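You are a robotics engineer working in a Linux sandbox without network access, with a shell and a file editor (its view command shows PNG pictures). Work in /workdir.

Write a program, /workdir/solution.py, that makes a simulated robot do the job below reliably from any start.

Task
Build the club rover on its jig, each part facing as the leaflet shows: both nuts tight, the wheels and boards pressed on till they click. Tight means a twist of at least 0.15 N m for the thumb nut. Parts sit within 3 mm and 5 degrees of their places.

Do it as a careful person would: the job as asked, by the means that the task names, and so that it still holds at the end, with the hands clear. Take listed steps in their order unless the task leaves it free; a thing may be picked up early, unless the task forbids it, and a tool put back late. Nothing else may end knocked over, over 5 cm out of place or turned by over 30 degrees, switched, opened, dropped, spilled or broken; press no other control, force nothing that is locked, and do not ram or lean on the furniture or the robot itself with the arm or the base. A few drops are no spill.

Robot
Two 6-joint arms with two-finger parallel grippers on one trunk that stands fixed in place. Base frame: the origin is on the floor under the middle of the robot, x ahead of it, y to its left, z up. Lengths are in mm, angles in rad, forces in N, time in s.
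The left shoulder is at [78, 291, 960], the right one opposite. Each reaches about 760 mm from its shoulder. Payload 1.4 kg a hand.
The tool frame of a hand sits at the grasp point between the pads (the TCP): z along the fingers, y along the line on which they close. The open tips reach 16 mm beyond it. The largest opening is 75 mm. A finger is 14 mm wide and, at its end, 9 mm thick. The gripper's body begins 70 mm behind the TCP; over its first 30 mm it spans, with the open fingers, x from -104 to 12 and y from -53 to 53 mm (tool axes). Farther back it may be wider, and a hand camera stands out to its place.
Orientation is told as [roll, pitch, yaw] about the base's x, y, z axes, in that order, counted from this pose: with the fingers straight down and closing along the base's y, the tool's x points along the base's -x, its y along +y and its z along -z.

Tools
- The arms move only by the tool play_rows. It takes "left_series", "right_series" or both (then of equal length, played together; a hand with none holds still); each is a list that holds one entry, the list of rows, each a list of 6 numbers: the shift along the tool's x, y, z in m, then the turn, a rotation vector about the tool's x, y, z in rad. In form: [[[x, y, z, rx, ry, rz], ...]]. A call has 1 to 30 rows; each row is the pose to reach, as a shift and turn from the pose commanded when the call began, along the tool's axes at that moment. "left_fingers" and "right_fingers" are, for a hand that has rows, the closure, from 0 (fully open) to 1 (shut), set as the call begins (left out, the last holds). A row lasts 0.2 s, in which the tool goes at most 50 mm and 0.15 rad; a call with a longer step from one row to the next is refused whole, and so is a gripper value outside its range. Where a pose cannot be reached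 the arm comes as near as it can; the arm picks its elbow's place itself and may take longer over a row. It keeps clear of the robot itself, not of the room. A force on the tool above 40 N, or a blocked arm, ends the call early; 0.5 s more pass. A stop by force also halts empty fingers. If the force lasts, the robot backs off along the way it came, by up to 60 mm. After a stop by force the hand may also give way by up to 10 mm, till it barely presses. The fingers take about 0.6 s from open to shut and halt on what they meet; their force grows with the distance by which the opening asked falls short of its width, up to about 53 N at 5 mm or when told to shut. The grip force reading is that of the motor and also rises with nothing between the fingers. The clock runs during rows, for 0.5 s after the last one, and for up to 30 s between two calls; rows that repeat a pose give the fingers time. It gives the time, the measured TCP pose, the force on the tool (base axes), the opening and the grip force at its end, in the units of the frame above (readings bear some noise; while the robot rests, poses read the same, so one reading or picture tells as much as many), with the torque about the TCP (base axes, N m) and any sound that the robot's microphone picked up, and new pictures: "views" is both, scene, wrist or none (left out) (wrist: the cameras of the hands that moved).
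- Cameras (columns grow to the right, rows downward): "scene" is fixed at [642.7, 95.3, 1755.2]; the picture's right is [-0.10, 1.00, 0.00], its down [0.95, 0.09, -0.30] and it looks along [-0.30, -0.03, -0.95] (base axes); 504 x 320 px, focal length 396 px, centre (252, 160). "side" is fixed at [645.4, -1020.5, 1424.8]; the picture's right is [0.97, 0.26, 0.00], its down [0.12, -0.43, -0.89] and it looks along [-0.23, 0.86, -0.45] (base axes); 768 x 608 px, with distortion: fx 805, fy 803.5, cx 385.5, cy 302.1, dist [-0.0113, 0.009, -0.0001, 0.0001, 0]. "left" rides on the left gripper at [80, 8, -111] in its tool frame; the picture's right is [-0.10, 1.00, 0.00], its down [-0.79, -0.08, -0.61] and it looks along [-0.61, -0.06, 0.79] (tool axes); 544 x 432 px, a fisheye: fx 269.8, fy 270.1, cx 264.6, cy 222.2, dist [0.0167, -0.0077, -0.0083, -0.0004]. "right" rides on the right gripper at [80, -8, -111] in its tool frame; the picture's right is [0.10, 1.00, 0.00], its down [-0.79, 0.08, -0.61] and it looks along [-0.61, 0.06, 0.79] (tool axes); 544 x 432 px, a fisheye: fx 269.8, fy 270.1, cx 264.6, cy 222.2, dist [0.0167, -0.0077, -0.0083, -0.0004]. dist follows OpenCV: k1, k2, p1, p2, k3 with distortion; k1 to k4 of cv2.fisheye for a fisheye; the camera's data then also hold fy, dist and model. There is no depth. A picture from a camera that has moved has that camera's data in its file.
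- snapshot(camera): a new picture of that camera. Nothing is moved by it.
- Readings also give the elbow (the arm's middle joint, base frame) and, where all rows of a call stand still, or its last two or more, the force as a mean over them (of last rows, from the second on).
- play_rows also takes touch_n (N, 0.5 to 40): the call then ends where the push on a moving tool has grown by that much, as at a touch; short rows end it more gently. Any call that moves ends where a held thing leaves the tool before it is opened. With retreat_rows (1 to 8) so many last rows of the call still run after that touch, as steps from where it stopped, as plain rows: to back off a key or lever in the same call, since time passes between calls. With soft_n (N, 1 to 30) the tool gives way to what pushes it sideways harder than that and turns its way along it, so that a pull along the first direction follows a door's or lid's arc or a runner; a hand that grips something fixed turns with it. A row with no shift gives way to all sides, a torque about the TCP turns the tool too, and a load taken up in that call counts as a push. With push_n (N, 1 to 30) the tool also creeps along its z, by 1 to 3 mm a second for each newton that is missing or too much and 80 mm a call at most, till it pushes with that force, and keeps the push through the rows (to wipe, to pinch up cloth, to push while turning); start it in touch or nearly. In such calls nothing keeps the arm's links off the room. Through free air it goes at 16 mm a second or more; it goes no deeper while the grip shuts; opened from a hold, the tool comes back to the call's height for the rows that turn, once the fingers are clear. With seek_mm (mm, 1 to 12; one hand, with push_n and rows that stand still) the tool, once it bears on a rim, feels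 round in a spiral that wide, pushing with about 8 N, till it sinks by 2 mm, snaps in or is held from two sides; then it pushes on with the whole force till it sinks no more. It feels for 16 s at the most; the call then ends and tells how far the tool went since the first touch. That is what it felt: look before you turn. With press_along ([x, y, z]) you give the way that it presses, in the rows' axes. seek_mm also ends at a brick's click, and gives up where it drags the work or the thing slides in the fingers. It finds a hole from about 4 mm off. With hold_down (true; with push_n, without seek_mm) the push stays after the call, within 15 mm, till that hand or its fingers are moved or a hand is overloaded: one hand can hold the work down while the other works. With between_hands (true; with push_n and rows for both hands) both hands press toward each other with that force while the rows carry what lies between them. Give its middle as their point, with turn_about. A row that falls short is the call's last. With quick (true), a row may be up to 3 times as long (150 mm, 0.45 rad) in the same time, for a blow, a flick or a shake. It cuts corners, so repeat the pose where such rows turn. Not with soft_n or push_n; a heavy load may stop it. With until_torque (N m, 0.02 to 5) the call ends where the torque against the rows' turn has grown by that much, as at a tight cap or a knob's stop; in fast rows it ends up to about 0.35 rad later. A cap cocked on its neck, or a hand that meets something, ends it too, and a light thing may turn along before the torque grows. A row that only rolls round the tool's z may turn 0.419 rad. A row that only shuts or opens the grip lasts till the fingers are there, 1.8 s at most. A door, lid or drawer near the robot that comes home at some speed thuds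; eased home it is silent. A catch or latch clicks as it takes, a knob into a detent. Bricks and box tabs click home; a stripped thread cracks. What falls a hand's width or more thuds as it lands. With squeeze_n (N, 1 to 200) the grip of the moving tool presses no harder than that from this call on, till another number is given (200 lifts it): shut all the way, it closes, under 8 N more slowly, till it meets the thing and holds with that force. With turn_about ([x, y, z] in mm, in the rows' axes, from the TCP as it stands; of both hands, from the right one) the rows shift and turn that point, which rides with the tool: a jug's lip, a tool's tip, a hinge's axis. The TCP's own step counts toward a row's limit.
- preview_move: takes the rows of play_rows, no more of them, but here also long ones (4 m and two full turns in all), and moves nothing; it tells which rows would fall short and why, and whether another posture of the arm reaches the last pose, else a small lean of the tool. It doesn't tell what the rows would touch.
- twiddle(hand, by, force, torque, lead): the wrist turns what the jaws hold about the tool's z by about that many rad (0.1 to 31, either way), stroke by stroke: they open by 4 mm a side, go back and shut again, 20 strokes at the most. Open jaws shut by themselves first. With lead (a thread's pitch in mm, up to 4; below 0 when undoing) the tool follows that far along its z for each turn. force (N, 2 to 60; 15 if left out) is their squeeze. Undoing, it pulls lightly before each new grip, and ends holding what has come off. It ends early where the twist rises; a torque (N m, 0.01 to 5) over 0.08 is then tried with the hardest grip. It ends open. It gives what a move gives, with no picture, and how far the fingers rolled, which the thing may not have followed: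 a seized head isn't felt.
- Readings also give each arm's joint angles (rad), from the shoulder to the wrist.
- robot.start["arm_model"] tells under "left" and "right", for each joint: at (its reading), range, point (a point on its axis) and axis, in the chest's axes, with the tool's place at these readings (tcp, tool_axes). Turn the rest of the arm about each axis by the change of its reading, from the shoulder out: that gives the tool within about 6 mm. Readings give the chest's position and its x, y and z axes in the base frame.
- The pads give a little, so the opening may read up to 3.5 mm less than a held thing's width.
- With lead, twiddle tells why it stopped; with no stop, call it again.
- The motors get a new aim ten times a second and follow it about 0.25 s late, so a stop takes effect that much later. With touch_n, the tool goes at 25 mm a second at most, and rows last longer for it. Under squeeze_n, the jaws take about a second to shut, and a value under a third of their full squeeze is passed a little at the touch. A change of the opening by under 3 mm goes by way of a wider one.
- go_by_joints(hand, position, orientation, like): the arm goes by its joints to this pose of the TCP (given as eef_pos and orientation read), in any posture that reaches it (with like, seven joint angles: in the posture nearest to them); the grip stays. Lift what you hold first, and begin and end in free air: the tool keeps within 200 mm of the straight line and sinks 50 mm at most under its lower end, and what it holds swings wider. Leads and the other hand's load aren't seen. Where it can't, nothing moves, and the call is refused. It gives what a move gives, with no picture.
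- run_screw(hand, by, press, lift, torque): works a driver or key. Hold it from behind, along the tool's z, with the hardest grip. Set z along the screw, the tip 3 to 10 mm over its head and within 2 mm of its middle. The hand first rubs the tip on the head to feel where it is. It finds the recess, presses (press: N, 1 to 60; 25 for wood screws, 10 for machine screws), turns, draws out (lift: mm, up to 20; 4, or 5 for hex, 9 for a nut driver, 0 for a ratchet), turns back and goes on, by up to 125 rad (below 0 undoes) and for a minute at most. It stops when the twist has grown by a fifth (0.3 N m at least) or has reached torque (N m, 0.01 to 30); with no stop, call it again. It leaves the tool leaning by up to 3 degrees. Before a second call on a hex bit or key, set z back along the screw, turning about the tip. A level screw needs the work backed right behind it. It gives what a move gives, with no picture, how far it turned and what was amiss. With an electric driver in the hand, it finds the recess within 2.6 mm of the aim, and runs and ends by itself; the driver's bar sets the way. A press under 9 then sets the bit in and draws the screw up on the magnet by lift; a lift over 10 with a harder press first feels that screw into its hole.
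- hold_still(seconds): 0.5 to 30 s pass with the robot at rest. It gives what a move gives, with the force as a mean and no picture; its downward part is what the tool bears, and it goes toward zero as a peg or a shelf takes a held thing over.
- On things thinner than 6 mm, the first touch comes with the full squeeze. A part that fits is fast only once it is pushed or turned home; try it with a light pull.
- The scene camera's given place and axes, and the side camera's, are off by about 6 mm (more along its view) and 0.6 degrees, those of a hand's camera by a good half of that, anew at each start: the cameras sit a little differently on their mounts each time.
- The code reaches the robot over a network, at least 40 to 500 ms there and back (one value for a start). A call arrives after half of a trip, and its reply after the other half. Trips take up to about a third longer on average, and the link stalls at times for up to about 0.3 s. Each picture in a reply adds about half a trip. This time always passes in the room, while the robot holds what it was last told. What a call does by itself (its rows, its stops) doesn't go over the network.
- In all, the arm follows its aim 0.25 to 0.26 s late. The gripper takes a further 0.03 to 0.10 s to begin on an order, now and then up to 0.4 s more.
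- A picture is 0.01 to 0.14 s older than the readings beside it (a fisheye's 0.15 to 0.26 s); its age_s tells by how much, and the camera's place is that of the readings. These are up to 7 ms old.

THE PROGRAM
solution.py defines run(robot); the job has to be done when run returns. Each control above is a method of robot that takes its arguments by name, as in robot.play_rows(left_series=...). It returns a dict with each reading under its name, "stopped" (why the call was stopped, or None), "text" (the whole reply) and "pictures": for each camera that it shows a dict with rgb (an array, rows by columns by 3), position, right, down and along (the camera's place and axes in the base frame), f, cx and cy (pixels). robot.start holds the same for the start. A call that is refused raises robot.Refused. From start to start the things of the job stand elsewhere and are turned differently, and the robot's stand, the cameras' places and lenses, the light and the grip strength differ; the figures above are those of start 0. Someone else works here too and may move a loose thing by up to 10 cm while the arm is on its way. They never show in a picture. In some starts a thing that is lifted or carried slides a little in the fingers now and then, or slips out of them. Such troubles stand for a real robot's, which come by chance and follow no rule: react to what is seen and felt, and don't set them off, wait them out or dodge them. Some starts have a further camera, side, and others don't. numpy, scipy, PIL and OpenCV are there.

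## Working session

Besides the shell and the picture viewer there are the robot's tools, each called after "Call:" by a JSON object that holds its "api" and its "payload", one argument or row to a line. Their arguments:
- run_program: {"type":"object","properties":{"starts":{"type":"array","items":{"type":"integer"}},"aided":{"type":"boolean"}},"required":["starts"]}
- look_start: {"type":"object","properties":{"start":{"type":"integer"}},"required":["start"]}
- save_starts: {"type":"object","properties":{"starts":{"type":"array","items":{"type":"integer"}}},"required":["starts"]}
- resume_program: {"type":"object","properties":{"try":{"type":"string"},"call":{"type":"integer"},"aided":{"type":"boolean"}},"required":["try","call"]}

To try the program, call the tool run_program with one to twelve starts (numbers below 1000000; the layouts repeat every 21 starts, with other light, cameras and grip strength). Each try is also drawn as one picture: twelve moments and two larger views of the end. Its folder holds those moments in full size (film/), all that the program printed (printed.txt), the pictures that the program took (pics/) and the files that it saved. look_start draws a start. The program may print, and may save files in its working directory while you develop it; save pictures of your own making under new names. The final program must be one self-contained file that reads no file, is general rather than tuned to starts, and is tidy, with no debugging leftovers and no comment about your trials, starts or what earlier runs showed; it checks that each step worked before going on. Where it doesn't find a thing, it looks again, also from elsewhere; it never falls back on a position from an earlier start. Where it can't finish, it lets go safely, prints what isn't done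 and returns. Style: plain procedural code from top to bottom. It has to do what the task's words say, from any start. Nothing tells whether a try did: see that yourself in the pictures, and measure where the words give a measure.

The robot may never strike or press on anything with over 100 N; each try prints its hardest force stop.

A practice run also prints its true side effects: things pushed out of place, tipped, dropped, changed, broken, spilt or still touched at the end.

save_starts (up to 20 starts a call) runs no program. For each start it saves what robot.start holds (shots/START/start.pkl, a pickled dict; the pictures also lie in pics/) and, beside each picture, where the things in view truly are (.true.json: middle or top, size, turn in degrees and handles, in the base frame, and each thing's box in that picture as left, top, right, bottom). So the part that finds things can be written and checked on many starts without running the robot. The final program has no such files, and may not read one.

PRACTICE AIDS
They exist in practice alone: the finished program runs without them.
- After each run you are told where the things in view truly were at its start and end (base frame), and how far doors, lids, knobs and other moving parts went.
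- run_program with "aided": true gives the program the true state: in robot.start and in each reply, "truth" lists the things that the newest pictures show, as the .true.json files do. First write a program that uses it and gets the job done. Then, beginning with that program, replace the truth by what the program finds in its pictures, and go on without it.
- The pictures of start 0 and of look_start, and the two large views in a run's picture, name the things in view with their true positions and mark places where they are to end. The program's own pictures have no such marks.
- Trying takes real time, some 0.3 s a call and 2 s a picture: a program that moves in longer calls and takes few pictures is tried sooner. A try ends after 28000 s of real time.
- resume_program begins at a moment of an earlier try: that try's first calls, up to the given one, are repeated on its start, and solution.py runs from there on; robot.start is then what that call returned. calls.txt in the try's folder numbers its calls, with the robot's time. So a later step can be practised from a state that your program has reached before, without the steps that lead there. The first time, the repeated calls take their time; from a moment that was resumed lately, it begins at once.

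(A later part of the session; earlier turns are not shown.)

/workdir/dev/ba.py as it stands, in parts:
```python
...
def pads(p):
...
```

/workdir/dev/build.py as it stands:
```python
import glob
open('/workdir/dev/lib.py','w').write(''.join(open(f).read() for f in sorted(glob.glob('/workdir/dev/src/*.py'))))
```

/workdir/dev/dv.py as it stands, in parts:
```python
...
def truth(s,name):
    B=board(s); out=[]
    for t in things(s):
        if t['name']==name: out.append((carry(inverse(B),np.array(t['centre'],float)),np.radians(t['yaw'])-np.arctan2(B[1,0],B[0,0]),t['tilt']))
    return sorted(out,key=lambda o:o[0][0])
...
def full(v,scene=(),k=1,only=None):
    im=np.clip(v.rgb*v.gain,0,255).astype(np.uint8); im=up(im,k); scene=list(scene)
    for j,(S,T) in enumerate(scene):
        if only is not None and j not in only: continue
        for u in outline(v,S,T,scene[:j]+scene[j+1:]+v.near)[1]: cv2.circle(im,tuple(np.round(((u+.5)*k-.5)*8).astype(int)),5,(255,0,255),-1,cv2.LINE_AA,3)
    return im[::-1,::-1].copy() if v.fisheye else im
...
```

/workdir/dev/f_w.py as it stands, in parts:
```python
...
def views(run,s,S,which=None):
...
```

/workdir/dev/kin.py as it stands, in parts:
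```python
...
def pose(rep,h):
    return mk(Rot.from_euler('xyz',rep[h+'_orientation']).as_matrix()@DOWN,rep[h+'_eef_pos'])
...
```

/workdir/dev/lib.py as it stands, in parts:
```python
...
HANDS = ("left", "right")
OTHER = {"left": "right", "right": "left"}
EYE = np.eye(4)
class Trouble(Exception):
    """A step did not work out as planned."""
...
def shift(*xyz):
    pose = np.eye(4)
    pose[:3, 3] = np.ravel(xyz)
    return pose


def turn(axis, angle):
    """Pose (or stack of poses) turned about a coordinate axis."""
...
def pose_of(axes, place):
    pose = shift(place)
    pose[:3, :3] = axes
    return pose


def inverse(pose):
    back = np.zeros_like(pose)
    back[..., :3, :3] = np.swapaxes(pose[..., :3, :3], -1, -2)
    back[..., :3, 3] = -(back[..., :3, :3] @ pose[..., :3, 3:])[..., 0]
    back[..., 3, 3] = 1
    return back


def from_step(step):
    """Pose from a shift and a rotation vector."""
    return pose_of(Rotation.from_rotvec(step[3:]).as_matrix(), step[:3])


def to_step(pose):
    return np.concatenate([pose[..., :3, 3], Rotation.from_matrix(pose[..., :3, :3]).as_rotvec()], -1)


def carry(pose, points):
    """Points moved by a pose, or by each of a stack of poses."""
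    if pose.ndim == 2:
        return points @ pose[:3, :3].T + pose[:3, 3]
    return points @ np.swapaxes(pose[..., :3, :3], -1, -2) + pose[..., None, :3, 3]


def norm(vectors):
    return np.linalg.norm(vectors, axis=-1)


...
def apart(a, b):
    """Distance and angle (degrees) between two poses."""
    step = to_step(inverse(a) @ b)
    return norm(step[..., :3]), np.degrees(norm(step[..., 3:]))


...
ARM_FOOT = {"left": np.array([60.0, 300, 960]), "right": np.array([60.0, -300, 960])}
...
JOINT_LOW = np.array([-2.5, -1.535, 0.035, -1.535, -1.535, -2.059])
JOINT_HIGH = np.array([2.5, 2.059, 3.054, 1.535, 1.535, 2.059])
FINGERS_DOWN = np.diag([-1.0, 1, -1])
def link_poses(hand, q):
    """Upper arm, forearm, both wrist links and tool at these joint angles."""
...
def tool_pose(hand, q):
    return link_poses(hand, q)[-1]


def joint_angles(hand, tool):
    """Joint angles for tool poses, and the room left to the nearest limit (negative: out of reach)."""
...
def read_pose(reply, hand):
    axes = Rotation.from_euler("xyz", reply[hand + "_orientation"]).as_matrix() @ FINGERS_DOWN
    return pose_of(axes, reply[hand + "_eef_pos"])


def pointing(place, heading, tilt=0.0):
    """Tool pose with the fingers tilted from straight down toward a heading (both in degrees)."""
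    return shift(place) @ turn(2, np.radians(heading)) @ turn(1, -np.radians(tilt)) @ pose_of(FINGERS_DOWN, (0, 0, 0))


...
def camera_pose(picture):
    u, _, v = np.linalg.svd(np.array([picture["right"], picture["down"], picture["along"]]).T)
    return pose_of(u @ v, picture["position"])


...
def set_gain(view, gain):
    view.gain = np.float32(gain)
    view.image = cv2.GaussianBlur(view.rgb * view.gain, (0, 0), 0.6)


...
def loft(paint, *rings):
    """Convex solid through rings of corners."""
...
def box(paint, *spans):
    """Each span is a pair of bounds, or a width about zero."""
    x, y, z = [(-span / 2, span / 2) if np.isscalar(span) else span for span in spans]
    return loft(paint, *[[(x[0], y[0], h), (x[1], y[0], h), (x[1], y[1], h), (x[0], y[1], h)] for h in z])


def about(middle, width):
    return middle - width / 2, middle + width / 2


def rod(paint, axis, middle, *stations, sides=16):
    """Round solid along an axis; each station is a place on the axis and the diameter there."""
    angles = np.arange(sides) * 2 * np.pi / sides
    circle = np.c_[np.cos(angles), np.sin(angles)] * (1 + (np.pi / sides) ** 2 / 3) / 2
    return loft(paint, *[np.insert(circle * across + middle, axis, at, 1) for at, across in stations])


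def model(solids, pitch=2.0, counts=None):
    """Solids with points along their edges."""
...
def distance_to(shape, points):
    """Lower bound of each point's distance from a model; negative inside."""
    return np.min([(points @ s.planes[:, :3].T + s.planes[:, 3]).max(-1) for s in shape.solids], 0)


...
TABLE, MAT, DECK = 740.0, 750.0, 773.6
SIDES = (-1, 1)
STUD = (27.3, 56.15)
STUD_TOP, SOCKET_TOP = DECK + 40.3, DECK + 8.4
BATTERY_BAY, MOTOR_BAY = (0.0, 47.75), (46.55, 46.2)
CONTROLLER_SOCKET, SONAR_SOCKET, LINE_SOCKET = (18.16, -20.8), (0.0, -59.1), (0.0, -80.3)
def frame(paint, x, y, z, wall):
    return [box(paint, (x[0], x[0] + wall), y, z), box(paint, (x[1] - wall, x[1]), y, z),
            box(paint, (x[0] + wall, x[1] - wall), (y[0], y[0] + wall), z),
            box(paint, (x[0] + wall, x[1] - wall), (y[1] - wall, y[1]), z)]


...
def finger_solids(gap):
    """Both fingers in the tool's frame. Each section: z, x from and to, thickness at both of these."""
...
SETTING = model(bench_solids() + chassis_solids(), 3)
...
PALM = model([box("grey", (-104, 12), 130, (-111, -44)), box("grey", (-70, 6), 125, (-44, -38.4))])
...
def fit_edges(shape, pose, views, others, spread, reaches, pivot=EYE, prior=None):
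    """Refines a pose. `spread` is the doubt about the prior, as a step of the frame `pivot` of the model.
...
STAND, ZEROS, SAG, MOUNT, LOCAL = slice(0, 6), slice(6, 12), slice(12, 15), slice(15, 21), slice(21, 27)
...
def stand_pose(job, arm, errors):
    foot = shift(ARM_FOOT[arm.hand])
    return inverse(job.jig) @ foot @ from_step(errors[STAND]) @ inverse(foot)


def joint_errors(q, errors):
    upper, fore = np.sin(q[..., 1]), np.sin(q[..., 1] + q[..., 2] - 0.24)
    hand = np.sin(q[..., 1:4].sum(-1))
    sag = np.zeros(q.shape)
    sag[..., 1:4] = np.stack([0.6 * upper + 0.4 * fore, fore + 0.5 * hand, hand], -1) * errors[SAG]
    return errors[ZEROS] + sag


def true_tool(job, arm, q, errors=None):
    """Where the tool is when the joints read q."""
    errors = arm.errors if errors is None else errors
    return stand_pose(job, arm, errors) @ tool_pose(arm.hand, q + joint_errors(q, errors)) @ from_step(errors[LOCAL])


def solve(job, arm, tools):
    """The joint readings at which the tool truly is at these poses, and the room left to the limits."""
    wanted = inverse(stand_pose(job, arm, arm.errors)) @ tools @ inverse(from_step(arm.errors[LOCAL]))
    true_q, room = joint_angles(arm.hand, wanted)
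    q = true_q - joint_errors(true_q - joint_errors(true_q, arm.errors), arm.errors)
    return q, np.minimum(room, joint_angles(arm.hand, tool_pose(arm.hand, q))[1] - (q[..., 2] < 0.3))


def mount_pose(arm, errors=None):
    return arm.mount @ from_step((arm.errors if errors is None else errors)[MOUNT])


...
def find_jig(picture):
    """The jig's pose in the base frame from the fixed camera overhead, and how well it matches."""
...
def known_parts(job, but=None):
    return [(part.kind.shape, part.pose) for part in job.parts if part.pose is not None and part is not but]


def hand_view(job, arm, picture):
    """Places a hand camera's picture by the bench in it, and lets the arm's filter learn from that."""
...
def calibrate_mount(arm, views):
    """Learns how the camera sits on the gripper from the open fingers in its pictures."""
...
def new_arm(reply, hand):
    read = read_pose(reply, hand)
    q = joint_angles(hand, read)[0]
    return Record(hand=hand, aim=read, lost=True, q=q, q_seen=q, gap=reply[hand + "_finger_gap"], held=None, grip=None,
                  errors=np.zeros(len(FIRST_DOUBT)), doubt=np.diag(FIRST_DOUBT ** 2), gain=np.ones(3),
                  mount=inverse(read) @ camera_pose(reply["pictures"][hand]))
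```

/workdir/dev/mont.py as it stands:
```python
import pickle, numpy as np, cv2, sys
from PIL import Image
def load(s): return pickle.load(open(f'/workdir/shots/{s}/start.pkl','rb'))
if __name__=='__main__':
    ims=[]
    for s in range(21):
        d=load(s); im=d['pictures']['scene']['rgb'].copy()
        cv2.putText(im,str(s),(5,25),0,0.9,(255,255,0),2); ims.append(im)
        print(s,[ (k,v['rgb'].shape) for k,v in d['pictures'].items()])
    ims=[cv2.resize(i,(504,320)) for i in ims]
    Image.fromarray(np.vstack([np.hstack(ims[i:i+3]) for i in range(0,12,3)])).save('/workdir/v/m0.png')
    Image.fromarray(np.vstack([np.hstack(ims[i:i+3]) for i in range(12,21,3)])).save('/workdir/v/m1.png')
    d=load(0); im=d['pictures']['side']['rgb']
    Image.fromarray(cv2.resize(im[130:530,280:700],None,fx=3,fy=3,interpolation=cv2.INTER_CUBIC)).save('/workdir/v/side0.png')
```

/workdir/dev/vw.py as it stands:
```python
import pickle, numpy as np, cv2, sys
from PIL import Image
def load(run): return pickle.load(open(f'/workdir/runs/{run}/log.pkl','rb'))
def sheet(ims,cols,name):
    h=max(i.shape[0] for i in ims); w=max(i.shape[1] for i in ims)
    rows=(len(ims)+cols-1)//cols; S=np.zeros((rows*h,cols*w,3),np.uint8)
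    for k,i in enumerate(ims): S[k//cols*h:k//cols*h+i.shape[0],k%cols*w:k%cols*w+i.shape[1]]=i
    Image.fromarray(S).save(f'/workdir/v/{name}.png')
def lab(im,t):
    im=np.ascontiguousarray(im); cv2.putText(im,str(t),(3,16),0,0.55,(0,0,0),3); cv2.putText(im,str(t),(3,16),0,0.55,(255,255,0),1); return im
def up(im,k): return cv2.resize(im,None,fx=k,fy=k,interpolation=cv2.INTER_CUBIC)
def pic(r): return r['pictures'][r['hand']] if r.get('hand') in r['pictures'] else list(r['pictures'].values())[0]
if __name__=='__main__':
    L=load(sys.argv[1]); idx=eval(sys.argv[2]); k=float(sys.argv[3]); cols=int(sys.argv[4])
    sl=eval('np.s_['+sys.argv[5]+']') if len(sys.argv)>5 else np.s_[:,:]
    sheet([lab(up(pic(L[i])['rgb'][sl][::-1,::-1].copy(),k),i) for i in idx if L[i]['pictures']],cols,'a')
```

```bash
cd /workdir/dev/src
cat > c_parts.py <<'E'


# ---------------------------------------------------------------- the parts, each in the axes that it has when built in

def battery_solids():
    solids = [box("black", 32, 57, (-9.5, -2))] + frame("black", (-16, 16), (-28.5, 28.5), (-2, 6), 1.2)
    for side in SIDES:
        solids += [rod("cell", 1, (side * 7.5, 2), (-side * 24.4, 14.3), (side * 12.9, 14.3)),
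                   rod("copper", 1, (side * 7.5, 2), (side * 12.9, 14.3), (side * 24.4, 14.3))]
    return solids


def bevelled(paint, width, height, bevel, y):
    x, z = width / 2, height / 2
    ring = [(x, z - bevel), (x - bevel, z), (bevel - x, z), (-x, z - bevel)]
    ring += [(-a, -b) for a, b in ring]
    return loft(paint, *[[(a, at, b) for a, b in ring] for at in y])


def motor_solids():
    return [bevelled("yellow", 18.6, 22.2, 1, (-2.9, 31.7)), box("yellow", 8.2, (-15, -2.9), 21.8),
            bevelled("steel", 16.4, 19.6, 4, (-25.6, -2.9)), bevelled("black", 16, 18, 1.5, (-31.7, -25.6)),
            rod("white", 0, (SHAFT_Y, 0), (9.3, 7.5), (15.2, 7.5), sides=12),
            rod("white", 0, (SHAFT_Y, 0), (15.2, 4.6), (23, 4.6), sides=12)]


def clamp_solids():
    return [box("red", 108, 22, 8)] + [rod("hole", 2, (side * 27.1, 0), (-4.02, 6.3), (4.02, 6.3), sides=12) for side in SIDES]


def nut_solids():
    return [rod("brass", 2, (0, 0), (-2, 22.7), (6.4, 22.7), (7, 21.5), sides=24), rod("brass", 2, (0, 0), (-7, 13), (-2, 13)),
            rod("bore", 2, (0, 0), (-7.02, 5.5), (7.02, 5.5), sides=10)]


def wheel_solids():
    return [rod("black", 0, (0, 0), (-8, 52), (-6, 56), (6, 56), (8, 52), sides=32),
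            rod("orange", 0, (0, 0), (0, 41.7), (8.02, 41.7), sides=24), rod("hub", 0, (0, 0), (-8.02, 41.4), (0, 41.4), sides=24)]


def controller_solids():
    solids = [box("green", 43.9, 52, (-1.6, 0)), box("steel", 12.7, (10, 25.5), (0, 9)),
              box("black", 12.9, about(-6.1, 12.9), (0, 1.5)), box("red", about(12, 4.6), about(-18.2, 4.6), (0, 2.8))]
    for side in SIDES:
        x = side * CONTROLLER_SOCKET[0]
        solids += [box("black", about(x, 6.8), 42.5, (-8.6, -1.6)), box("gold", about(x, 0.8), 39, (-14.7, -8.6))]
    return solids


def line_sensor_solids():
    return [box("maroon", 75.8, 28.7, (-1.6, 0)), box("black", 75.6, (-14, -2.9), (-24.6, -1.6)),
            box("black", 24.2, about(10.7, 6.5), (-8.6, -1.6)), box("gold", 19, about(10.7, 0.8), (-14.7, -8.6))
            ] + [box("trimmer", about(14 * place, 4.7), about(-7.6, 4.7), (0, 2.9)) for place in range(-2, 3)]


def sonar_solids():
    solids = [box("teal", 45, 1.6, 20.6), box("black", 14, 6.5, (-15.4, -8.5)), box("gold", 9.2, 0.8, (-21.5, -15.4))]
    for side in SIDES:
        solids += [rod("steel", 1, (side * 13, 0), (-12.6, 15.6), (-0.8, 15.6)),
                   rod("mesh", 1, (side * 13, 0), (-12.62, 12.3), (-12, 12.3))]
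    return solids


def pad_points(gap, thickness):
    """Points on the skin of both fingers, in the tool's frame."""
    points = []
    for z in (16, 12, 8, 4, 0, -5, -10, -16, -23, -30, -38):
        back = np.interp(z, (-38, -12, 6, 13), (-60, -27, -14, -7))
        for x in np.linspace(back, 7, int((7 - back) / (4.6 - min(z, 0) / 8)) + 1):
            outer = max(thickness, np.interp(z, (-38, -12, 16), (18, 7.5, 3)) * np.interp(x, (back, 7), (0.5, 1)))
            points += [(x, side * (gap / 2 + y), z) for side in SIDES for y in (0, outer / 2, outer)]
    return np.array(points)


def body_points(gap):
    """Points on the gripper's body, its camera and the wrist, in the tool's frame."""
    half = max(55, gap / 2 + 27)
    blocks = (((-104, 12), half, (-100, -44)), ((-95, 5), 50, (-200, -100)), ((66, 95), 22, (-136, -106)), ((12, 66), 12, (-130, -112)))
    points = []
    for x, y, z in blocks:
        counts = [int((b - a) / 22) + 2 for a, b in (x, (-y, y), z)]
        grid = np.stack(np.meshgrid(*[np.linspace(0, 1, count) for count in counts]), -1).reshape(-1, 3)
        grid = grid[((grid == 0) | (grid == 1)).any(1)]
        points.append(grid * (x[1] - x[0], 2 * y, z[1] - z[0]) + (x[0], -y, z[0]))
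    return np.concatenate(points)


def grasps_of(shape, pinches):
    """Tool poses in a part's frame, their widths and costs. A pinch is an axis, a width and spots to hold."""
    poses, widths, costs = [], [], []
    for axis, width, spots in pinches:
        skin = pad_points(width + 1.5, 3)[::2]
        for rank, spot in enumerate(spots):
            for way in SIDES:
                start = pose_of(np.roll(np.diag([1.0, way, way]), axis - 1, 0), spot)
                for depth in (4, 8, 11):
                    tools = start @ turn(1, np.radians(np.arange(0, 360, 5))) @ shift(0, 0, -depth)
                    tools = tools[distance_to(shape, carry(tools, skin)).min(1) > 0]
                    tools = tools[distance_to(shape, carry(tools, body_points(width)[::3])).min(1) > 6]
                    poses += list(tools)
                    widths += [width] * len(tools)
                    costs += [0.15 * rank + (depth / 11) ** 2 * 0.5] * len(tools)
    return Record(poses=np.array(poses), widths=np.array(widths), costs=np.array(costs))


def new_kind(name, solids, pinches, turns=(EYE,), round_about=None):
    """`turns` leave the part as it is; a round part may turn freely about one axis."""
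    shape = model(solids, 1.5)
    if round_about is not None:
        turns = turn(round_about, np.radians(np.arange(0, 360, 15)))
    return Record(name=name, shape=shape, turns=np.array(turns), round_about=round_about, pinches=pinches, grasps=None,
                  middle=(shape.corners.min(0) + shape.corners.max(0)) / 2, radius=np.ptp(shape.corners, axis=0).max() / 2)


SHAFT_Y = 20.1
HALF_TURNS = [turn(axis, np.pi) for axis in range(3)]
BATTERY = new_kind("battery holder", battery_solids(), [(0, 32, [(0, 0, 1), (0, -12, 1), (0, 12, 1)]), (1, 57.5, [(0, 0, 1)])],
                   (EYE, HALF_TURNS[2]))
MOTOR = new_kind("motor", motor_solids(), [(0, 18.6, [(0, 2, 5), (0, 2, -5), (0, -1, 7), (0, -1, -7)]), (2, 22.2, [(0, 4, 0)])])
CLAMP = new_kind("clamp", clamp_solids(), [(1, 22, [(x, 0, 0) for x in (0, 12, -12, 44, -44)])], [EYE] + HALF_TURNS)
NUT = new_kind("thumb nut", nut_solids(), [(1, 22.7, [(0, 0, 3), (0, 0, 5)])], round_about=2)
WHEEL = new_kind("wheel", wheel_solids(), [(0, 16, [(0, 0, 22)]), (1, 56, [(0, 0, 0), (3, 0, 0)])], round_about=0)
CONTROLLER = new_kind("controller", controller_solids(), [(0, 43.9, [(0, 0, -2), (0, -8, -2)]), (1, 52, [(0, 0, -1)])])
LINE_SENSOR = new_kind("line sensor", line_sensor_solids(), [(1, 28.7, [(x, 0, -2) for x in (0, 14, -14, 28, -28)]),
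                                                              (2, 24.6, [(x, -8.5, -12.3) for x in (7, -7, 21, -21, 34, -34)])])
SONAR = new_kind("sonar", sonar_solids(), [(0, 45, [(0, -1, 2), (0, -1, 6)]), (1, 13.4, [(13, -5.9, 2), (-13, -5.9, 2)]),
                                           (2, 20.6, [(16, 0, 0), (-16, 0, 0)])])


def new_parts():
    """The parts in the leaflet's order, each with its place, the way that it goes in and how far."""
    def part(kind, home, stroke, way=(0, 0, -1), side=0):
        return Record(kind=kind, name={-1: "left ", 0: "", 1: "right "}[side] + kind.name, home=home, stroke=stroke,
                      way=np.array(way, float), side=side, pose=None, done=False)
    axle, board = DECK + 11.2, SOCKET_TOP + 8.6
    parts = [part(BATTERY, shift(*BATTERY_BAY, DECK + 9.5), 5.5)]
    parts += [part(MOTOR, shift(side * MOTOR_BAY[0], MOTOR_BAY[1], axle) @ turn(1, np.pi * (side < 0)), 5.5, side=side) for side in SIDES]
    parts += [part(CLAMP, shift(0, STUD[1], DECK + 26.4), 18)]
    parts += [part(NUT, shift(side * STUD[0], STUD[1], DECK + 37.4), 10, side=side) for side in SIDES]
    parts += [part(WHEEL, shift(side * 69.8, MOTOR_BAY[1] + SHAFT_Y, axle) @ turn(2, np.pi * (side < 0)), 8, (-side, 0, 0), side)
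              for side in SIDES]
    parts += [part(CONTROLLER, shift(0, CONTROLLER_SOCKET[1], board), 6), part(LINE_SENSOR, shift(0, LINE_SOCKET[1] - 10.7, board), 6),
              part(SONAR, shift(*SONAR_SOCKET, SOCKET_TOP + 15.4), 6)]
    return parts
E
cat > g_clear.py <<'E'


# ---------------------------------------------------------------- keeping clear

MAP_CORNER, MAP_SIZE = np.array([-700, -620]), (1400, 1100)
ROBOT_PLATE = model([box("grey", (-200, 180), 930, (800, 858))] + [
    rod("grey", 2, ARM_FOOT[hand][:2], (858, 130), (1010, 130), sides=8) for hand in HANDS], 50)
OBSTACLES = model([box("paper", 500, (184 + 6 * n, 400), (TABLE, TABLE + 12 * n + 6)) for n in range(23)] + [
    box("black", (400, 640), (75, 500), (TABLE, 800)), box("black", (-520, -385), (85, 300), (TABLE, 753))], 50)


def height_map(job, without=()):
    """Heights of all that stands on the bench, a cell a millimetre: with a small margin and with a wider one."""
    things = [(SETTING, EYE), (OBSTACLES, EYE), (ROBOT_PLATE, inverse(job.jig))]
    things += [(part.kind.shape, part.pose) for part in job.parts if part.pose is not None and not any(part is p for p in without)]
    tops = [carry(pose, solid.corners) for shape, pose in things for solid in shape.solids]
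    heights = np.full(MAP_SIZE[::-1], TABLE, np.float32)
    for corners in sorted(tops, key=lambda corners: corners[:, 2].max()):
        outline_ = cv2.convexHull(np.round(corners[:, :2] - MAP_CORNER).astype(np.int32))
        cv2.fillConvexPoly(heights, outline_, float(max(TABLE, corners[:, 2].max())))
    return [cv2.dilate(heights, np.ones((size, size))) for size in (1, 7, 25)]


def clearance(heights, poses, points):
    """Least height above the map of points that ride on each pose."""
    places = carry(poses.astype(np.float32), points.astype(np.float32))
    cells = np.clip((places[..., :2] - MAP_CORNER + 0.5).astype(np.int32), 0, np.array(MAP_SIZE) - 1)
    return (places[..., 2] - heights[cells[..., 1], cells[..., 0]]).min(-1)


def opening_for(width):
    return min(75.0, width + 14)


def reach_cost(job, arm, tools):
    q, room = solve(job, arm, tools)
    return np.where(room > 0.035, 0.06 / np.maximum(room, 0.01), np.inf)


def grasp_costs(job, arm, kind, pose, maps, slack, lift):
    """The cost of each grasp on a part at this pose (infinite: it can't be had), and the best tool pose for each.

    The fingers need `slack` of room on each side, and the hand must also reach the pose shifted by `lift`.
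    """
    if kind.grasps is None:
        kind.grasps = grasps_of(kind.shape, kind.pinches)
    grasps = kind.grasps
    tools = pose @ kind.turns[:, None] @ grasps.poses
    cost = np.where(tools[..., 2, 2] < -0.45, grasps.costs + 1 + tools[..., 2, 2], np.inf)
    for change in (lambda t: t, lambda t: shift(lift) @ t, lambda t: t @ shift(0, 0, -STANDOFF)):
        left = np.isfinite(cost)
        cost[left] += reach_cost(job, arm, change(tools[left])) / 3
    for width in np.unique(grasps.widths):
        gap = min(75, width + 2 * slack)
        for points, tight, wide, need in ((body_points(gap), 1, 2, 3), (np.r_[pad_points(gap, 6), pad_points(width, 0)[:60]], 0, 1, 1)):
            left = np.isfinite(cost) & (grasps.widths == width)
            if left.any():
                cost[left] += np.where(clearance(maps[tight], tools[left], points) > need, 0, np.inf)
                left &= np.isfinite(cost)
                cost[left] += np.clip(1 - clearance(maps[wide], tools[left], points) / (4 * need), 0, 1) * 0.7
    best = cost.argmin(0)
    return cost.min(0), tools[best, np.arange(len(best))]


STANDOFF = 35.0
E
cd ..; python3 build.py; cat > t_reach.py <<'E'
from dv import *
from mont import load as ld
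import time
def fake(s):
    d=ld(s); return Record(parts=new_parts(),jig=board(s),arms={h:new_arm(d,h) for h in HANDS})
def show(T,kind): 
    z=T[:3,2]; return f"c{'XYZ'[abs(T[:3,1]).argmax()]} t{np.degrees(np.arccos(-z[2])):.0f}@{np.degrees(np.arctan2(z[1],z[0])):.0f}"
if __name__=='__main__':
  for s in(0,1,11,3,4,5,9,12,14,15,19):
    job=fake(s); t=time.time(); out=[]
    for p in job.parts:
        maps=height_map(job); o=p.name[:9]
        for h,arm in job.arms.items():
            c,T=grasp_costs(job,arm,p.kind,p.home,maps,2,-p.way*(p.stroke+15)); i=c.argmin()
            if np.isfinite(c[i]): o+=f" {h[0].upper()}{c[i]:.1f} {show(T[i],p.kind)}"
        out.append(o); p.pose=p.home
    print(s,round(time.time()-t,1),' | '.join(out))
  print([len(p.kind.grasps.poses) for p in job.parts])
E
export OMP_NUM_THREADS=1 OPENBLAS_NUM_THREADS=1; python3 t_reach.py
```

```text
0 7.3 battery h | left moto | right mot L1.8 cX t0@-90 | clamp L0.9 cY t0@0 | left thum L0.5 cX t0@0 R1.2 cX t50@90 | right thu L0.6 cX t0@0 R1.2 cX t50@90 | left whee L0.4 cY t29@-29 R1.3 cZ t45@90 | right whe L0.5 cY t20@-0 R1.2 cY t45@97 | controlle L0.9 cY t0@0 | line sens L0.8 cY t10@0 R1.0 cY t0@0 | sonar L0.2 cX t5@90 R0.3 cX t40@90
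1 2.7 battery h | left moto | right mot | clamp L1.0 cY t0@0 | left thum L0.6 cY t0@0 R1.2 cX t50@135 | right thu L0.7 cX t0@0 R1.1 cX t40@135 | left whee L0.2 cY t5@180 | right whe L0.4 cY t18@56 R1.0 cY t33@156 | controlle L0.9 cY t0@0 | line sens L0.8 cY t0@0 R0.9 cY t25@180 | sonar L0.2 cX t10@90 R0.4 cX t40@90
11 1.9 battery h | left moto | right mot | clamp | left thum L1.0 cX t35@60 R1.0 cX t35@120 | right thu L1.1 cX t40@60 R1.0 cX t35@120 | left whee L0.6 cY t18@56 R1.8 cZ t45@97 | right whe R0.5 cY t18@124 | controlle R2.1 cY t10@180 | line sens L0.9 cY t20@0 R0.8 cY t10@180 | sonar L0.4 cX t40@90 R0.3 cX t10@90
3 2.6 battery h | left moto | right mot R1.5 cX t0@-90 | clamp R1.4 cY t15@180 | left thum L1.1 cX t40@105 R0.9 cY t30@165 | right thu L1.0 cX t35@90 R0.7 cX t0@0 | left whee L0.7 cY t30@100 R1.9 cY t42@-163 | right whe L0.5 cY t30@90 R0.4 cY t29@-151 | controlle R1.2 cX t0@-90 | line sens L0.8 cY t0@0 R0.8 cY t15@180 | sonar L0.3 cX t10@90 R0.3 cX t5@90
4 3.3 battery h | left moto R1.7 cX t0@-27 | right mot R1.5 cX t0@-90 | clamp R1.0 cY t5@180 | left thum L0.9 cX t30@90 R0.6 cX t0@0 | right thu L0.9 cX t30@90 R0.5 cX t0@0 | left whee L0.4 cY t30@90 R0.6 cY t20@180 | right whe L0.4 cY t30@100 R0.4 cY t29@-151 | controlle L0.9 cY t0@0 R1.0 cY t0@0 | line sens L0.8 cY t0@0 R0.8 cY t10@180 | sonar L0.2 cX t10@90 R0.2 cX t0@-90
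5 2.0 battery h | left moto | right mot | clamp R2.0 cY t30@180 | left thum L1.2 cX t50@60 R0.9 cX t30@105 | right thu L1.4 cY t55@45 R0.9 cX t30@105 | left whee L1.0 cY t41@41 R0.5 cY t30@100 | right whe R0.4 cY t16@109 | controlle R1.0 cY t0@0 | line sens L1.1 cY t40@0 R0.8 cY t5@180 | sonar L0.5 cX t40@90 R0.2 cX t10@90
9 2.2 battery h | left moto | right mot | clamp L2.0 cY t30@0 | left thum L0.9 cX t30@75 R1.3 cX t50@135 | right thu L0.9 cX t30@60 R1.1 cX t40@120 | left whee L0.4 cY t18@56 | right whe L0.8 cY t31@71 R1.0 cY t41@139 | controlle L1.2 cY t5@0 | line sens L0.8 cY t0@0 R0.9 cY t25@180 | sonar L0.2 cX t10@90 R0.4 cX t40@90
12 2.4 battery h | left moto | right mot | clamp R2.1 cY t30@-180 | left thum L1.1 cX t40@60 R1.0 cX t35@120 | right thu L1.2 cX t50@60 R0.9 cX t30@105 | left whee L1.0 cY t31@71 R0.8 cY t31@109 | right whe R0.4 cY t18@124 | controlle R1.2 cY t10@180 | line sens L1.0 cY t30@0 R0.8 cY t5@180 | sonar L0.4 cX t40@90 R0.2 cX t10@90
14 2.1 battery h | left moto | right mot | clamp | left thum L0.9 cX t30@60 R1.1 cX t45@120 | right thu L1.0 cX t35@60 R1.0 cX t35@120 | left whee L0.5 cY t18@56 | right whe L1.7 cY t45@83 R0.7 cY t18@124 | controlle L1.8 cY t10@0 | line sens L0.8 cY t15@0 R0.8 cY t15@180 | sonar L0.2 cX t10@90 R0.4 cX t40@90
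15 2.3 battery h | left moto L1.9 cX t0@-27 | right mot | clamp L1.5 cY t20@-0 | left thum L0.8 cX t10@-45 R1.2 cX t50@90 | right thu L0.9 cY t30@30 R1.2 cX t50@75 | left whee L0.4 cY t29@-29 R1.2 cZ t45@83 | right whe R1.4 cY t45@90 | controlle L1.2 cX t0@-90 | line sens L0.9 cY t25@0 R1.0 cY t10@0 | sonar L0.2 cX t10@90 R0.4 cX t40@90
19 3.1 battery h | left moto | right mot | clamp L0.9 cY t0@0 | left thum L0.5 cY t0@0 R1.3 cX t50@135 | right thu L0.5 cY t0@0 R1.1 cX t40@135 | left whee L0.2 cY t5@180 | right whe L0.2 cY t10@0 R0.7 cY t40@180 | controlle L0.8 cY t0@0 | line sens L0.8 cY t0@0 R0.9 cY t25@180 | sonar L0.1 cX t5@90 R0.5 cX t40@90
[1728, 1654, 1654, 1848, 864, 864, 1242, 1242, 1296, 1921, 1804]
```

```bash
cd /workdir/dev/src
cat > h_move.py <<'E'


# ---------------------------------------------------------------- moving

STIFFNESS = np.array([80, 80, 80, 10, 10, 10]) * 1000.0
REST = {"left": np.array([0.9, -0.15, 1.45, 1.25, 0, 0]), "right": np.array([-0.9, -0.15, 1.45, 1.25, 0, 0])}


def take_readings(job, reply):
    for arm in job.arms.values():
        arm.q = joint_angles(arm.hand, read_pose(reply, arm.hand))[0]
        arm.gap = reply[arm.hand + "_finger_gap"]
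        if arm.held is not None:
            arm.held.pose = actual(job, arm) @ arm.grip


def actual(job, arm):
    return true_tool(job, arm, arm.q)


def commanded(job, arm):
    return true_tool(job, arm, joint_angles(arm.hand, arm.aim)[0])


def play(job, arm, path, gap=None, **options):
    """Plays rows of joint angles, and opens or shuts the fingers to `gap` as they begin. Gives the last reply."""
    aims = tool_pose(arm.hand, np.array(path))
    if gap is not None:
        options[arm.hand + "_fingers"] = float(np.clip(1 - gap / 75, 0, 1))
    for first in range(0, len(aims), 30):
        batch = aims[first:first + 30]
        rows = to_step(inverse(arm.aim) @ batch) * (0.001, 0.001, 0.001, 1, 1, 1)
        reply = job.robot.play_rows(**{arm.hand + "_series": [rows.tolist()]}, **options)
        take_readings(job, reply)
        arm.aim = batch[-1]
        short = [f"{key}: {value}" for key, value in reply.items() if "out of reach" in key]
        if reply["stopped"] or short or "push_n" in options:
            arm.aim, arm.lost = read_pose(reply, arm.hand), True
        if short or (reply["stopped"] and not options.keys() & {"touch_n", "seek_mm", "until_torque"}):
            raise Trouble(f"the {arm.hand} arm was stopped: {reply['stopped'] or short[0]}")
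    return reply


def regain_aim(job, arm):
    """After a stop the commanded pose is known only roughly: command the present pose anew."""
    if arm.lost:
        aim = tool_pose(arm.hand, np.clip(arm.q, JOINT_LOW + 0.02, JOINT_HIGH - 0.02))
        angles = Rotation.from_matrix(aim[:3, :3] @ FINGERS_DOWN).as_euler("xyz")
        try:
            take_readings(job, job.robot.go_by_joints(hand=arm.hand, position=aim[:3, 3].tolist(), orientation=angles.tolist()))
            arm.aim, arm.lost = aim, False
        except job.robot.Refused:
            pass


def timed(hand, path, pace):
    """Rows along a finely spaced path of joint angles: `pace` mm a row at most, easing in and out."""
    tools = tool_pose(hand, path)
    far, angle = apart(tools[:-1], tools[1:])
    run = np.r_[0, np.cumsum(np.maximum(far / pace, angle / min(8, pace / 3)) + 1e-9)]
    count = int(run[-1] + 1) + (run[-1] > 1.5)
    steps = np.ones(count)
    steps[[0, -1]] = 0.5
    at = np.cumsum(steps) / steps.sum() * run[-1]
    return np.stack([np.interp(at, run, angles) for angles in path.T], 1)


def between(start, end, count):
    """Poses on the straight way from one to another, both included."""
    step = to_step(inverse(start) @ end)
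    poses = np.tile(EYE, (count, 1, 1))
    shares = np.linspace(0, 1, count)[:, None]
    poses[:, :3, :3], poses[:, :3, 3] = Rotation.from_rotvec(shares * step[3:]).as_matrix(), shares * step[:3]
    return start @ poses


def follow(job, arm, tools, pace=20.0, hold=0, gap=None, **options):
    """Commands the tool along true poses."""
    path, room = solve(job, arm, np.array(tools))
    if room[1:].min() < 0.002:
        raise Trouble(f"a pose is out of the {arm.hand} arm's reach")
    rows = timed(arm.hand, np.r_[[joint_angles(arm.hand, arm.aim)[0]], path[1:]], pace)
    return play(job, arm, np.r_[rows, [rows[-1]] * hold] if hold else rows, gap, **options)


def glide(job, arm, goal, pace=20.0, hold=0, gap=None, **options):
    return follow(job, arm, between(commanded(job, arm), goal, 12), pace, hold, gap, **options)


def stay(job, arm, rows, gap=None, **options):
    return play(job, arm, [joint_angles(arm.hand, arm.aim)[0]] * rows, gap, **options)


def settle(job, arm, goal, within, tries=5, spot=EYE):
    """Corrects the command until a spot on the tool is truly within so many mm (along each axis) of its goal."""
    for attempt in range(tries + 1):
        here = actual(job, arm)
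        miss = (goal @ spot - here @ spot)[:3, 3]
        if (np.abs(miss) <= within).all() and apart(here, goal)[1] < 1:
            return True
        if attempt == tries or apart(commanded(job, arm), here)[0] > 12:
            return False
        glide(job, arm, commanded(job, arm) @ from_step(0.85 * to_step(inverse(here) @ goal)), 10)


def arm_spheres(job, arm, q):
    """Middles (one set for each row of q) and radii of spheres that cover an arm."""
    upper, fore, wrist, flange, tool = link_poses(arm.hand, q + joint_errors(q, arm.errors))
    hand = [(x, y, -75, 36) for x in (-80, -45, -10) for y in (-36, 0, 36)] + [(80, 0, -120, 26), (42, 0, -120, 22), (-44, 0, -125, 52)]
    hand += [(x, side * (arm.gap / 2 + 4), z, r) for side in SIDES for x, z, r in ((0, 9, 8), (-4, -3, 11), (-11, -18, 17), (-26, -36, 28))]
    groups = ((upper, [(0, 0, z, 45) for z in (70, 140, 200, 264)]), (fore, [(x, 0, 58, 42) for x in (50, 115, 180, 245)]),
              (wrist, [(0, 0, 74, 48)]), (tool, hand))
    middles = np.concatenate([carry(stand_pose(job, arm, arm.errors) @ link, np.array(balls)[:, :3]) for link, balls in groups], -2)
    return middles, np.concatenate([np.array(balls)[:, 3] for _, balls in groups])


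def arms_apart(job, arm, q, other_q):
    """Least distance between an arm at each row of q and the other arm at any row of other_q."""
    mine, radii = arm_spheres(job, arm, np.atleast_2d(q))
    theirs, their_radii = arm_spheres(job, job.arms[OTHER[arm.hand]], np.atleast_2d(other_q))
    return np.min([(norm(mine[:, :, None] - one) - radii[:, None] - their_radii).min((1, 2)) for one in theirs], 0)


def hand_points(arm):
    points = [pad_points(arm.gap, 9)[::3], body_points(arm.gap)]
    return np.concatenate(points + ([carry(arm.grip, arm.held.kind.shape.corners)] if arm.held is not None else []))


def route(job, arm, goal_q):
    """A clear path of joint angles to the goal, or None."""
    other, start_q = job.arms[OTHER[arm.hand]], joint_angles(arm.hand, arm.aim)[0]
    maps, points = height_map(job, [arm.held, other.held]), hand_points(arm)
    ends = true_tool(job, arm, np.array([start_q, goal_q]))
    for rise in (0, 25, 50, 90, 140, None):
        raised, room = solve(job, arm, shift(0, 0, rise or 0) @ ends)
        lifted = np.array([start_q, goal_q]) - np.array([0, 1, 0, 0, 0, 0]) * (140 if rise is None else rise) / 400
        raised = np.where(room[:, None] > 0.03, raised, lifted)
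        tucked = [np.r_[q[0], REST[arm.hand][1:]] for q in raised] if rise is None else []
        stops = [start_q, raised[0]] + tucked + [raised[1], goal_q]
        path = np.concatenate([np.linspace(a, b, int(np.abs(a - b).max() / 0.025) + 2) for a, b in zip(stops, stops[1:])])
        tools = true_tool(job, arm, path)
        from_ends = np.minimum(*[far + 2 * angle for far, angle in (apart(end, tools) for end in ends)])
        clear = np.where(from_ends > 45, clearance(maps[2], tools, points) > 12, clearance(maps[0], tools, points) > np.minimum(
            from_ends / 4, 3) + min(clearance(maps[0], ends, points).min(), 0) - 1)
        if clear.all() and (arms_apart(job, arm, path, other.q) > np.minimum(from_ends / 3 - 8, 20)).all():
            return path
    return None


def travel(job, arm, goal_q, gap=None):
    """Goes round obstacles to these joint angles; the other arm makes way if it must."""
    regain_aim(job, arm)
    other = job.arms[OTHER[arm.hand]]
    path = route(job, arm, goal_q) if arms_apart(job, arm, goal_q, other.q)[0] > 15 or other.held is not None else None
    if path is None and other.held is None and norm(other.q - REST[other.hand]) > 0.1 and goal_q is not REST[arm.hand]:
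        travel(job, other, REST[other.hand])
        path = route(job, arm, goal_q)
    if path is None:
        raise Trouble(f"the {arm.hand} arm finds no clear way")
    rows = timed(arm.hand, path, 44)
    play(job, arm, np.r_[rows, rows[-1:]], gap)


def travel_to(job, arm, goal, gap=None):
    q, room = solve(job, arm, goal)
    if room < 0.005:
        raise Trouble(f"a pose is out of the {arm.hand} arm's reach")
    travel(job, arm, q, gap)


def look(job, arm):
    picture = job.robot.snapshot(camera=arm.hand)["pictures"][arm.hand]
    arm.q = joint_angles(arm.hand, camera_pose(picture) @ inverse(arm.mount))[0]
    if arm.held is not None:
        arm.held.pose = actual(job, arm) @ arm.grip
    view = hand_view(job, arm, picture)
    if arm.held is not None:
        arm.held.pose = actual(job, arm) @ arm.grip
    return view


def viewpoints(job, arm, target, distances):
    """Joint angles at which the hand's camera sees a point from clear air, with the lines of sight."""
    headings, tilts, fars, rises = [a.ravel() for a in np.meshgrid(np.arange(0, 360, 15), (-20, -5, 10, 25, 40), distances, (0.1, 0.35))]
    tools = turn(2, np.radians(headings)) @ turn(1, -np.radians(tilts)) @ pose_of(FINGERS_DOWN, (0, 0, 0))
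    cameras = tools @ mount_pose(arm)
    sights = (cameras @ turn(0, rises))[:, :3, 2]
    tools[:, :3, 3] = target - sights * fars[:, None] - cameras[:, :3, 3]
    q, room = solve(job, arm, tools)
    good = room > 0.08
    good[good] = clearance(height_map(job, [arm.held])[2], tools[good], hand_points(arm)) > 20
    return q[good], sights[good], fars[good]


def force_offset(job, arm, q, point, force):
    """How far the joints' command must lead for the soft joints to press with a force at a point."""
    tool = true_tool(job, arm, q)
    moved = true_tool(job, arm, q + 1e-4 * np.eye(6)) @ inverse(tool)
    return (carry(moved, point[None])[:, 0] - point) @ force / 1e-4 / STIFFNESS


def start_job(robot):
    job = Record(robot=robot, parts=new_parts(), arms={hand: new_arm(robot.start, hand) for hand in HANDS})
    job.jig, _ = find_jig(robot.start["pictures"]["scene"])
    return job
E
cat > i_find.py <<'E'


# ---------------------------------------------------------------- finding the parts

def surroundings(job, part):
    return [(SETTING, EYE)] + known_parts(job, part)


def hands_seen_from(job, view):
    """The view, with the other gripper among the things that may hide something."""
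    other = job.arms[OTHER[view.hand]]
    tool = actual(job, other)
    view.near = view.near[:2] + [(PALM, tool), (model(finger_solids(other.gap), 20), tool)]
    return view


def refit(job, part, views, doubt=(3, 3, 3, 0.08, 0.08, 0.08), reaches=(8, 4, 2)):
    return fit_edges(part.kind.shape, part.pose, views, surroundings(job, part), doubt, reaches, shift(part.kind.middle))


def refit_held(job, arm, views, reaches=(8, 4, 2)):
    """Fits the held part, which can hardly move but along the pads."""
    part = arm.held
    tool = actual(job, arm)
    found = fit_edges(part.kind.shape, tool @ arm.grip, views, surroundings(job, part), (1.5, 0.6, 1.5, 0.015, 0.06, 0.015), reaches,
                      inverse(arm.grip))
    return found
E
cd ..; python3 build.py
cat > ex.py <<'E'
# experiment helpers: truth-aided starts and logging
from dv import *
import lib, time
class Spy:
    def __init__(s,r): s.r=r; s.start=r.start; s.Refused=r.Refused; s.last=r.start; s.n=0; s.loud=True
    def __getattr__(s,name):
        def f(**k):
            rep=getattr(s.r,name)(**k); s.n+=1
            if name!='snapshot':
                s.last=rep
                extra=[l for l in rep['text'].split('\n') if l and not l.startswith(('left_','right_','chest','time','left joints','right joints','truth'))]
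                if extra and s.loud: print('   >>',s.n,extra)
            return rep
        return f
VIEWS=[]
_hv=lib.hand_view
def hv(job,arm,p):
    v=_hv(job,arm,p); v.tool=actual(job,arm); v.gap=arm.gap; v.q=arm.q; v.call=job.robot.n; v.parts=[(p.name,p.pose) for p in job.parts]; VIEWS.append(v); return v
lib.hand_view=hv
def save():
    out=[]
    for v in VIEWS: out.append(Record(**{**vars(v),'image':None}))
    pickle.dump(out,open('views.pkl','wb'))
def loadviews(run):
    V=pickle.load(open(f'/workdir/runs/{run}/views.pkl','rb'))
    for v in V: set_gain(v,v.gain)
    return V
def survey0(job):
    out=[]
    for arm in job.arms.values(): travel(job,arm,REST[arm.hand])
    for arm,k in zip(job.arms.values(),(-1,1)):
        vs=[]
        for tg in((k*60,0,760),(k*170,-60,760),(k*280,20,760)):
            q,sg,far=viewpoints(job,arm,np.array(tg,float),(260,300,340,400))
            travel(job,arm,q[(far/200+sg[:,2]+.3*norm(q-arm.q)).argmin()]); vs.append(look(job,arm))
        print(arm.hand,[round(v.score,2) for v in vs],calibrate_mount(arm,vs),arm.errors[MOUNT][:3]); out+=vs
        travel(job,arm,REST[arm.hand])
    return out
NAMES={'battery holder':'battery holder','motor':'gear motor','clamp':'motor clamp','thumb nut':'thumb nut','wheel':'drive wheel','controller':'controller board','line sensor':'line sensor','sonar':'sonar module'}
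def aided(job,s,views):
    X=lambda a:turn(0,np.radians(a))
    for p in job.parts:
        c,a,t=truth(s,NAMES[p.kind.name])[max(p.side,0)]; R=pose_of(p.home[:3,:3],(0,0,0))
        if p.kind in(MOTOR,WHEEL,CLAMP): tries=[R]
        else: tries=[turn(2,a+k*np.pi/2)@Q for k in range(4 if p.kind is not NUT else 1) for Q in([EYE] if t<3 else [X(t),X(-t),turn(1,np.radians(t)),turn(1,-np.radians(t))])]
        f=max((fit_edges(p.kind.shape,shift(c)@Q@shift(-p.kind.middle),views,[(SETTING,EYE)],(3,3,3,.1,.1,.1),(5,2),shift(p.kind.middle)) for Q in tries),key=lambda f:f.score)
        p.pose=f.pose; print(p.name,round(f.score,2),(carry(f.pose,p.kind.middle)-c).round(1),end='; ')
    print()
def rel(T,H):
    d=to_step(inverse(shift(H[:3,3]))@T@inverse(pose_of(H[:3,:3],(0,0,0)))); return np.r_[d[:3],np.degrees(d[3:])].round(1)
def wrench(job,arm):
    r=job.robot.last; R=job.jig[:3,:3].T; return np.r_[R@np.array(r.get(arm.hand+'_mean force',r[arm.hand+'_wrist_force'])),R@np.array(r[arm.hand+'_wrist_torque'])]
E
cat > ../solution.py <<'E'
import sys; sys.path.insert(0,'/workdir/dev')
from ex import *
def run(robot):
  try:
    job=start_job(Spy(robot)); vs=survey0(job); aided(job,11,vs); print('t',job.robot.last['time_s'])
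    arm=job.arms['right']; spot=np.array([110.,-125,MAT])
    for head,tilt,gap in((90,0,20),(90,20,20),(90,40,20),(90,-20,20),(90,52,20)):
        T=pointing(spot+(0,0,22),head,tilt); travel_to(job,arm,T,gap); v=look(job,arm); out=[]
        for k in range(7):
            glide(job,arm,shift(0,0,-3)@commanded(job,arm),10); a=actual(job,arm); out.append(round(a[2,3]-MAT,1))
        v=look(job,arm); a=actual(job,arm)
        print(tilt,round(v.score,2),out,round(a[2,3]-MAT,1),'tilt',np.degrees(np.arcsin(a[1,2])).round(1),'roll',np.degrees(np.arcsin(a[2,1])).round(1),'cam',(v.pose[2,3]-MAT).round(1),wrench(job,arm))
        glide(job,arm,shift(0,0,45)@commanded(job,arm))
    # finger thickness against the wooden block's side (x=215.9)
    for z in(10,):
        T=pointing((195,-40,MAT+16+z),90,10); T=T@shift(0,0,0); travel_to(job,arm,shift(0,0,30)@T,10); glide(job,arm,T); v=look(job,arm); out=[]
        for k in range(9):
            glide(job,arm,shift(2.5,0,0)@commanded(job,arm),10); a=actual(job,arm); out.append((215.9-a[0,3]-arm.gap/2).round(1))
        v=look(job,arm); a=actual(job,arm); print('side',out,215.9-a[0,3]-arm.gap/2,a[2,3]-765.5)
        glide(job,arm,shift(-20,0,0)@commanded(job,arm));glide(job,arm,shift(0,0,45)@commanded(job,arm))
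    T=pointing((260,-98,MAT+24),90,0); travel_to(job,arm,shift(0,0,30)@T,10); glide(job,arm,T); v=look(job,arm); out=[]
    for k in range(9):
        glide(job,arm,shift(0,2,0)@commanded(job,arm),10); a=actual(job,arm); out.append((-79.6-a[1,3]).round(1))
    v=look(job,arm); a=actual(job,arm); print('front',out,-79.6-a[1,3],a[2,3]-765.5)
  finally: save()
E
```

```text
(no output)
```

Call:
{"api": "run_program", "payload": {
  "starts": [11]
}}

```text
start 11: the program ran to its end; ended at 117 s after 101 calls; force stops 0; side effects: rv sonar is still touched; picture: runs/011_start11/film.png
truly, at the start (base frame, mm): battery holder middle [544.0, 262.0, 760.0], turned 85.0 degrees; gear motor middle [451.0, 136.0, 761.0], turned 85.0 degrees; gear motor middle [450.0, -177.0, 761.0], turned 95.0 degrees; motor clamp middle [446.0, 240.0, 762.0], turned -90.0 degrees; thumb nut middle [395.0, 314.0, 757.0], turned 9.0 degrees; thumb nut middle [390.0, 72.0, 757.0], turned 83.0 degrees; drive wheel middle [590.0, 140.0, 778.0], turned 180.0 degrees; drive wheel middle [590.0, -180.0, 778.0], turned 0.0 degrees; controller board middle [537.0, -370.0, 762.0], turned 54.0 degrees; line sensor middle [345.0, -249.0, 752.0], turned -97.0 degrees; sonar module middle [421.0, -313.0, 758.0], turned 86.0 degrees; knurled nut middle [619.0, -445.0, 757.0], turned 180.0 degrees; yellow banana plug middle [620.0, 464.0, 746.0], turned 91.0 degrees; yellow banana plug middle [620.0, 424.0, 746.0], turned -95.0 degrees; black banana plug middle [620.0, 488.0, 746.0], turned 112.0 degrees; red banana plug middle [620.0, 400.0, 746.0], turned 117.0 degrees
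truly, at the end (base frame, mm): battery holder middle [544.0, 262.0, 760.0], turned 85.0 degrees; gear motor middle [451.0, 136.0, 761.0], turned 89.0 degrees; gear motor middle [513.0, -113.0, 761.0], turned 87.0 degrees; motor clamp middle [446.0, 240.0, 762.0], turned -90.0 degrees; thumb nut middle [395.0, 314.0, 757.0], turned 9.0 degrees; thumb nut middle [390.0, 72.0, 757.0], turned 83.0 degrees; drive wheel middle [590.0, 140.0, 778.0], turned 180.0 degrees; drive wheel middle [590.0, -180.0, 778.0], turned 0.0 degrees; controller board middle [537.0, -370.0, 762.0], turned 54.0 degrees; line sensor middle [345.0, -249.0, 752.0], turned -97.0 degrees; sonar module middle [423.0, -313.0, 760.0], turned 86.0 degrees; knurled nut middle [619.0, -445.0, 757.0], turned 180.0 degrees; green work board middle [516.0, -20.0, 757.0], turned -90.0 degrees; rover chassis middle [525.0, -20.0, 787.0], turned -90.0 degrees; class computer middle [741.0, -540.0, 777.0], turned 0.0 degrees; repair board middle [801.0, -505.0, 745.0], turned 0.0 degrees
truly, parts that move: brown mailer right front ear turns from 90 (shut) to 0 (open) degrees: -0 at the start, -0 to -0 on the way, -0 at the end; brown mailer front wall turns from 90 (shut) to 0 (open) degrees: 0 at the start, 0 to 0 on the way, 0 at the end
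left [np.float64(0.55), np.float64(0.55), np.float64(0.59)] True [-0.18 -2.35  3.48]
right [np.float64(0.58), np.float64(0.51), np.float64(0.59)] True [ 1.09 -0.28 -0.44]
battery holder 0.52 [-1.3 -1.  -0.1]; left motor 0.57 [-1.  -1.2  0.2]; right motor 0.57 [-0.2  0.2 -0.2]; clamp 0.47 [-0.7 -1.1 -0.3]; left thumb nut 0.68 [-0.5 -0.9 -0.5]; right thumb nut 0.6 [-0.6 -1.3 -0.6]; left wheel 0.7 [-1.2 -1.2 -0.2]; right wheel 0.68 [ 1.1 -0.9 -0.3]; controller 0.57 [ 1.4 -0.7 -2.7]; line sensor 0.46 [0.4 0.2 3.7]; sonar 0.54 [-0.4 -0.7  0.9]; 
t 32.9
0 0.61 [np.float64(19.5), np.float64(17.0), np.float64(16.0), np.float64(15.8), np.float64(15.6), np.float64(15.6), np.float64(15.5)] 16.0 tilt 0.5 roll 0.3 cam 126.1 [ 0.2   1.7   7.1  -0.09 -0.15  0.04]
20 0.57 [np.float64(17.9), np.float64(17.7), np.float64(16.5), np.float64(16.5), np.float64(16.5), np.float64(16.0), np.float64(15.9)] 17.2 tilt 20.5 roll 0.3 cam 92.2 [ 1.6  -1.8  10.3  -0.19 -0.15 -0.02]
40 0.46 [np.float64(18.1), np.float64(16.2), np.float64(15.8), np.float64(15.6), np.float64(15.3), np.float64(15.1), np.float64(15.0)] 16.9 tilt 42.9 roll 1.0 cam 42.0 [ 2.29 -4.41  7.7  -0.07 -0.15 -0.04]
-20 0.7 [np.float64(19.9), np.float64(18.3), np.float64(18.0), np.float64(18.1), np.float64(17.6), np.float64(17.0), np.float64(16.8)] 17.3 tilt -20.0 roll -0.3 cam 149.5 [ 2.09 -2.8   6.9   0.16 -0.    0.05]
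52 0.51 [np.float64(18.7), np.float64(15.2), np.float64(14.7), np.float64(14.8), np.float64(14.5), np.float64(14.5), np.float64(14.4)] 15.3 tilt 55.1 roll 1.8 cam 11.2 [ 1.6  -1.1   4.1   0.02 -0.04  0.02]
side [np.float64(11.3), np.float64(8.1), np.float64(8.2), np.float64(7.3), np.float64(7.0), np.float64(7.0), np.float64(6.3), np.float64(6.1), np.float64(5.7)] 8.298219375276016 12.381298406589508
front [np.float64(16.8), np.float64(16.5), np.float64(16.3), np.float64(15.7), np.float64(15.3), np.float64(15.2), np.float64(14.3), np.float64(13.8), np.float64(12.5)] 13.002248096624882 14.098457302681254
```

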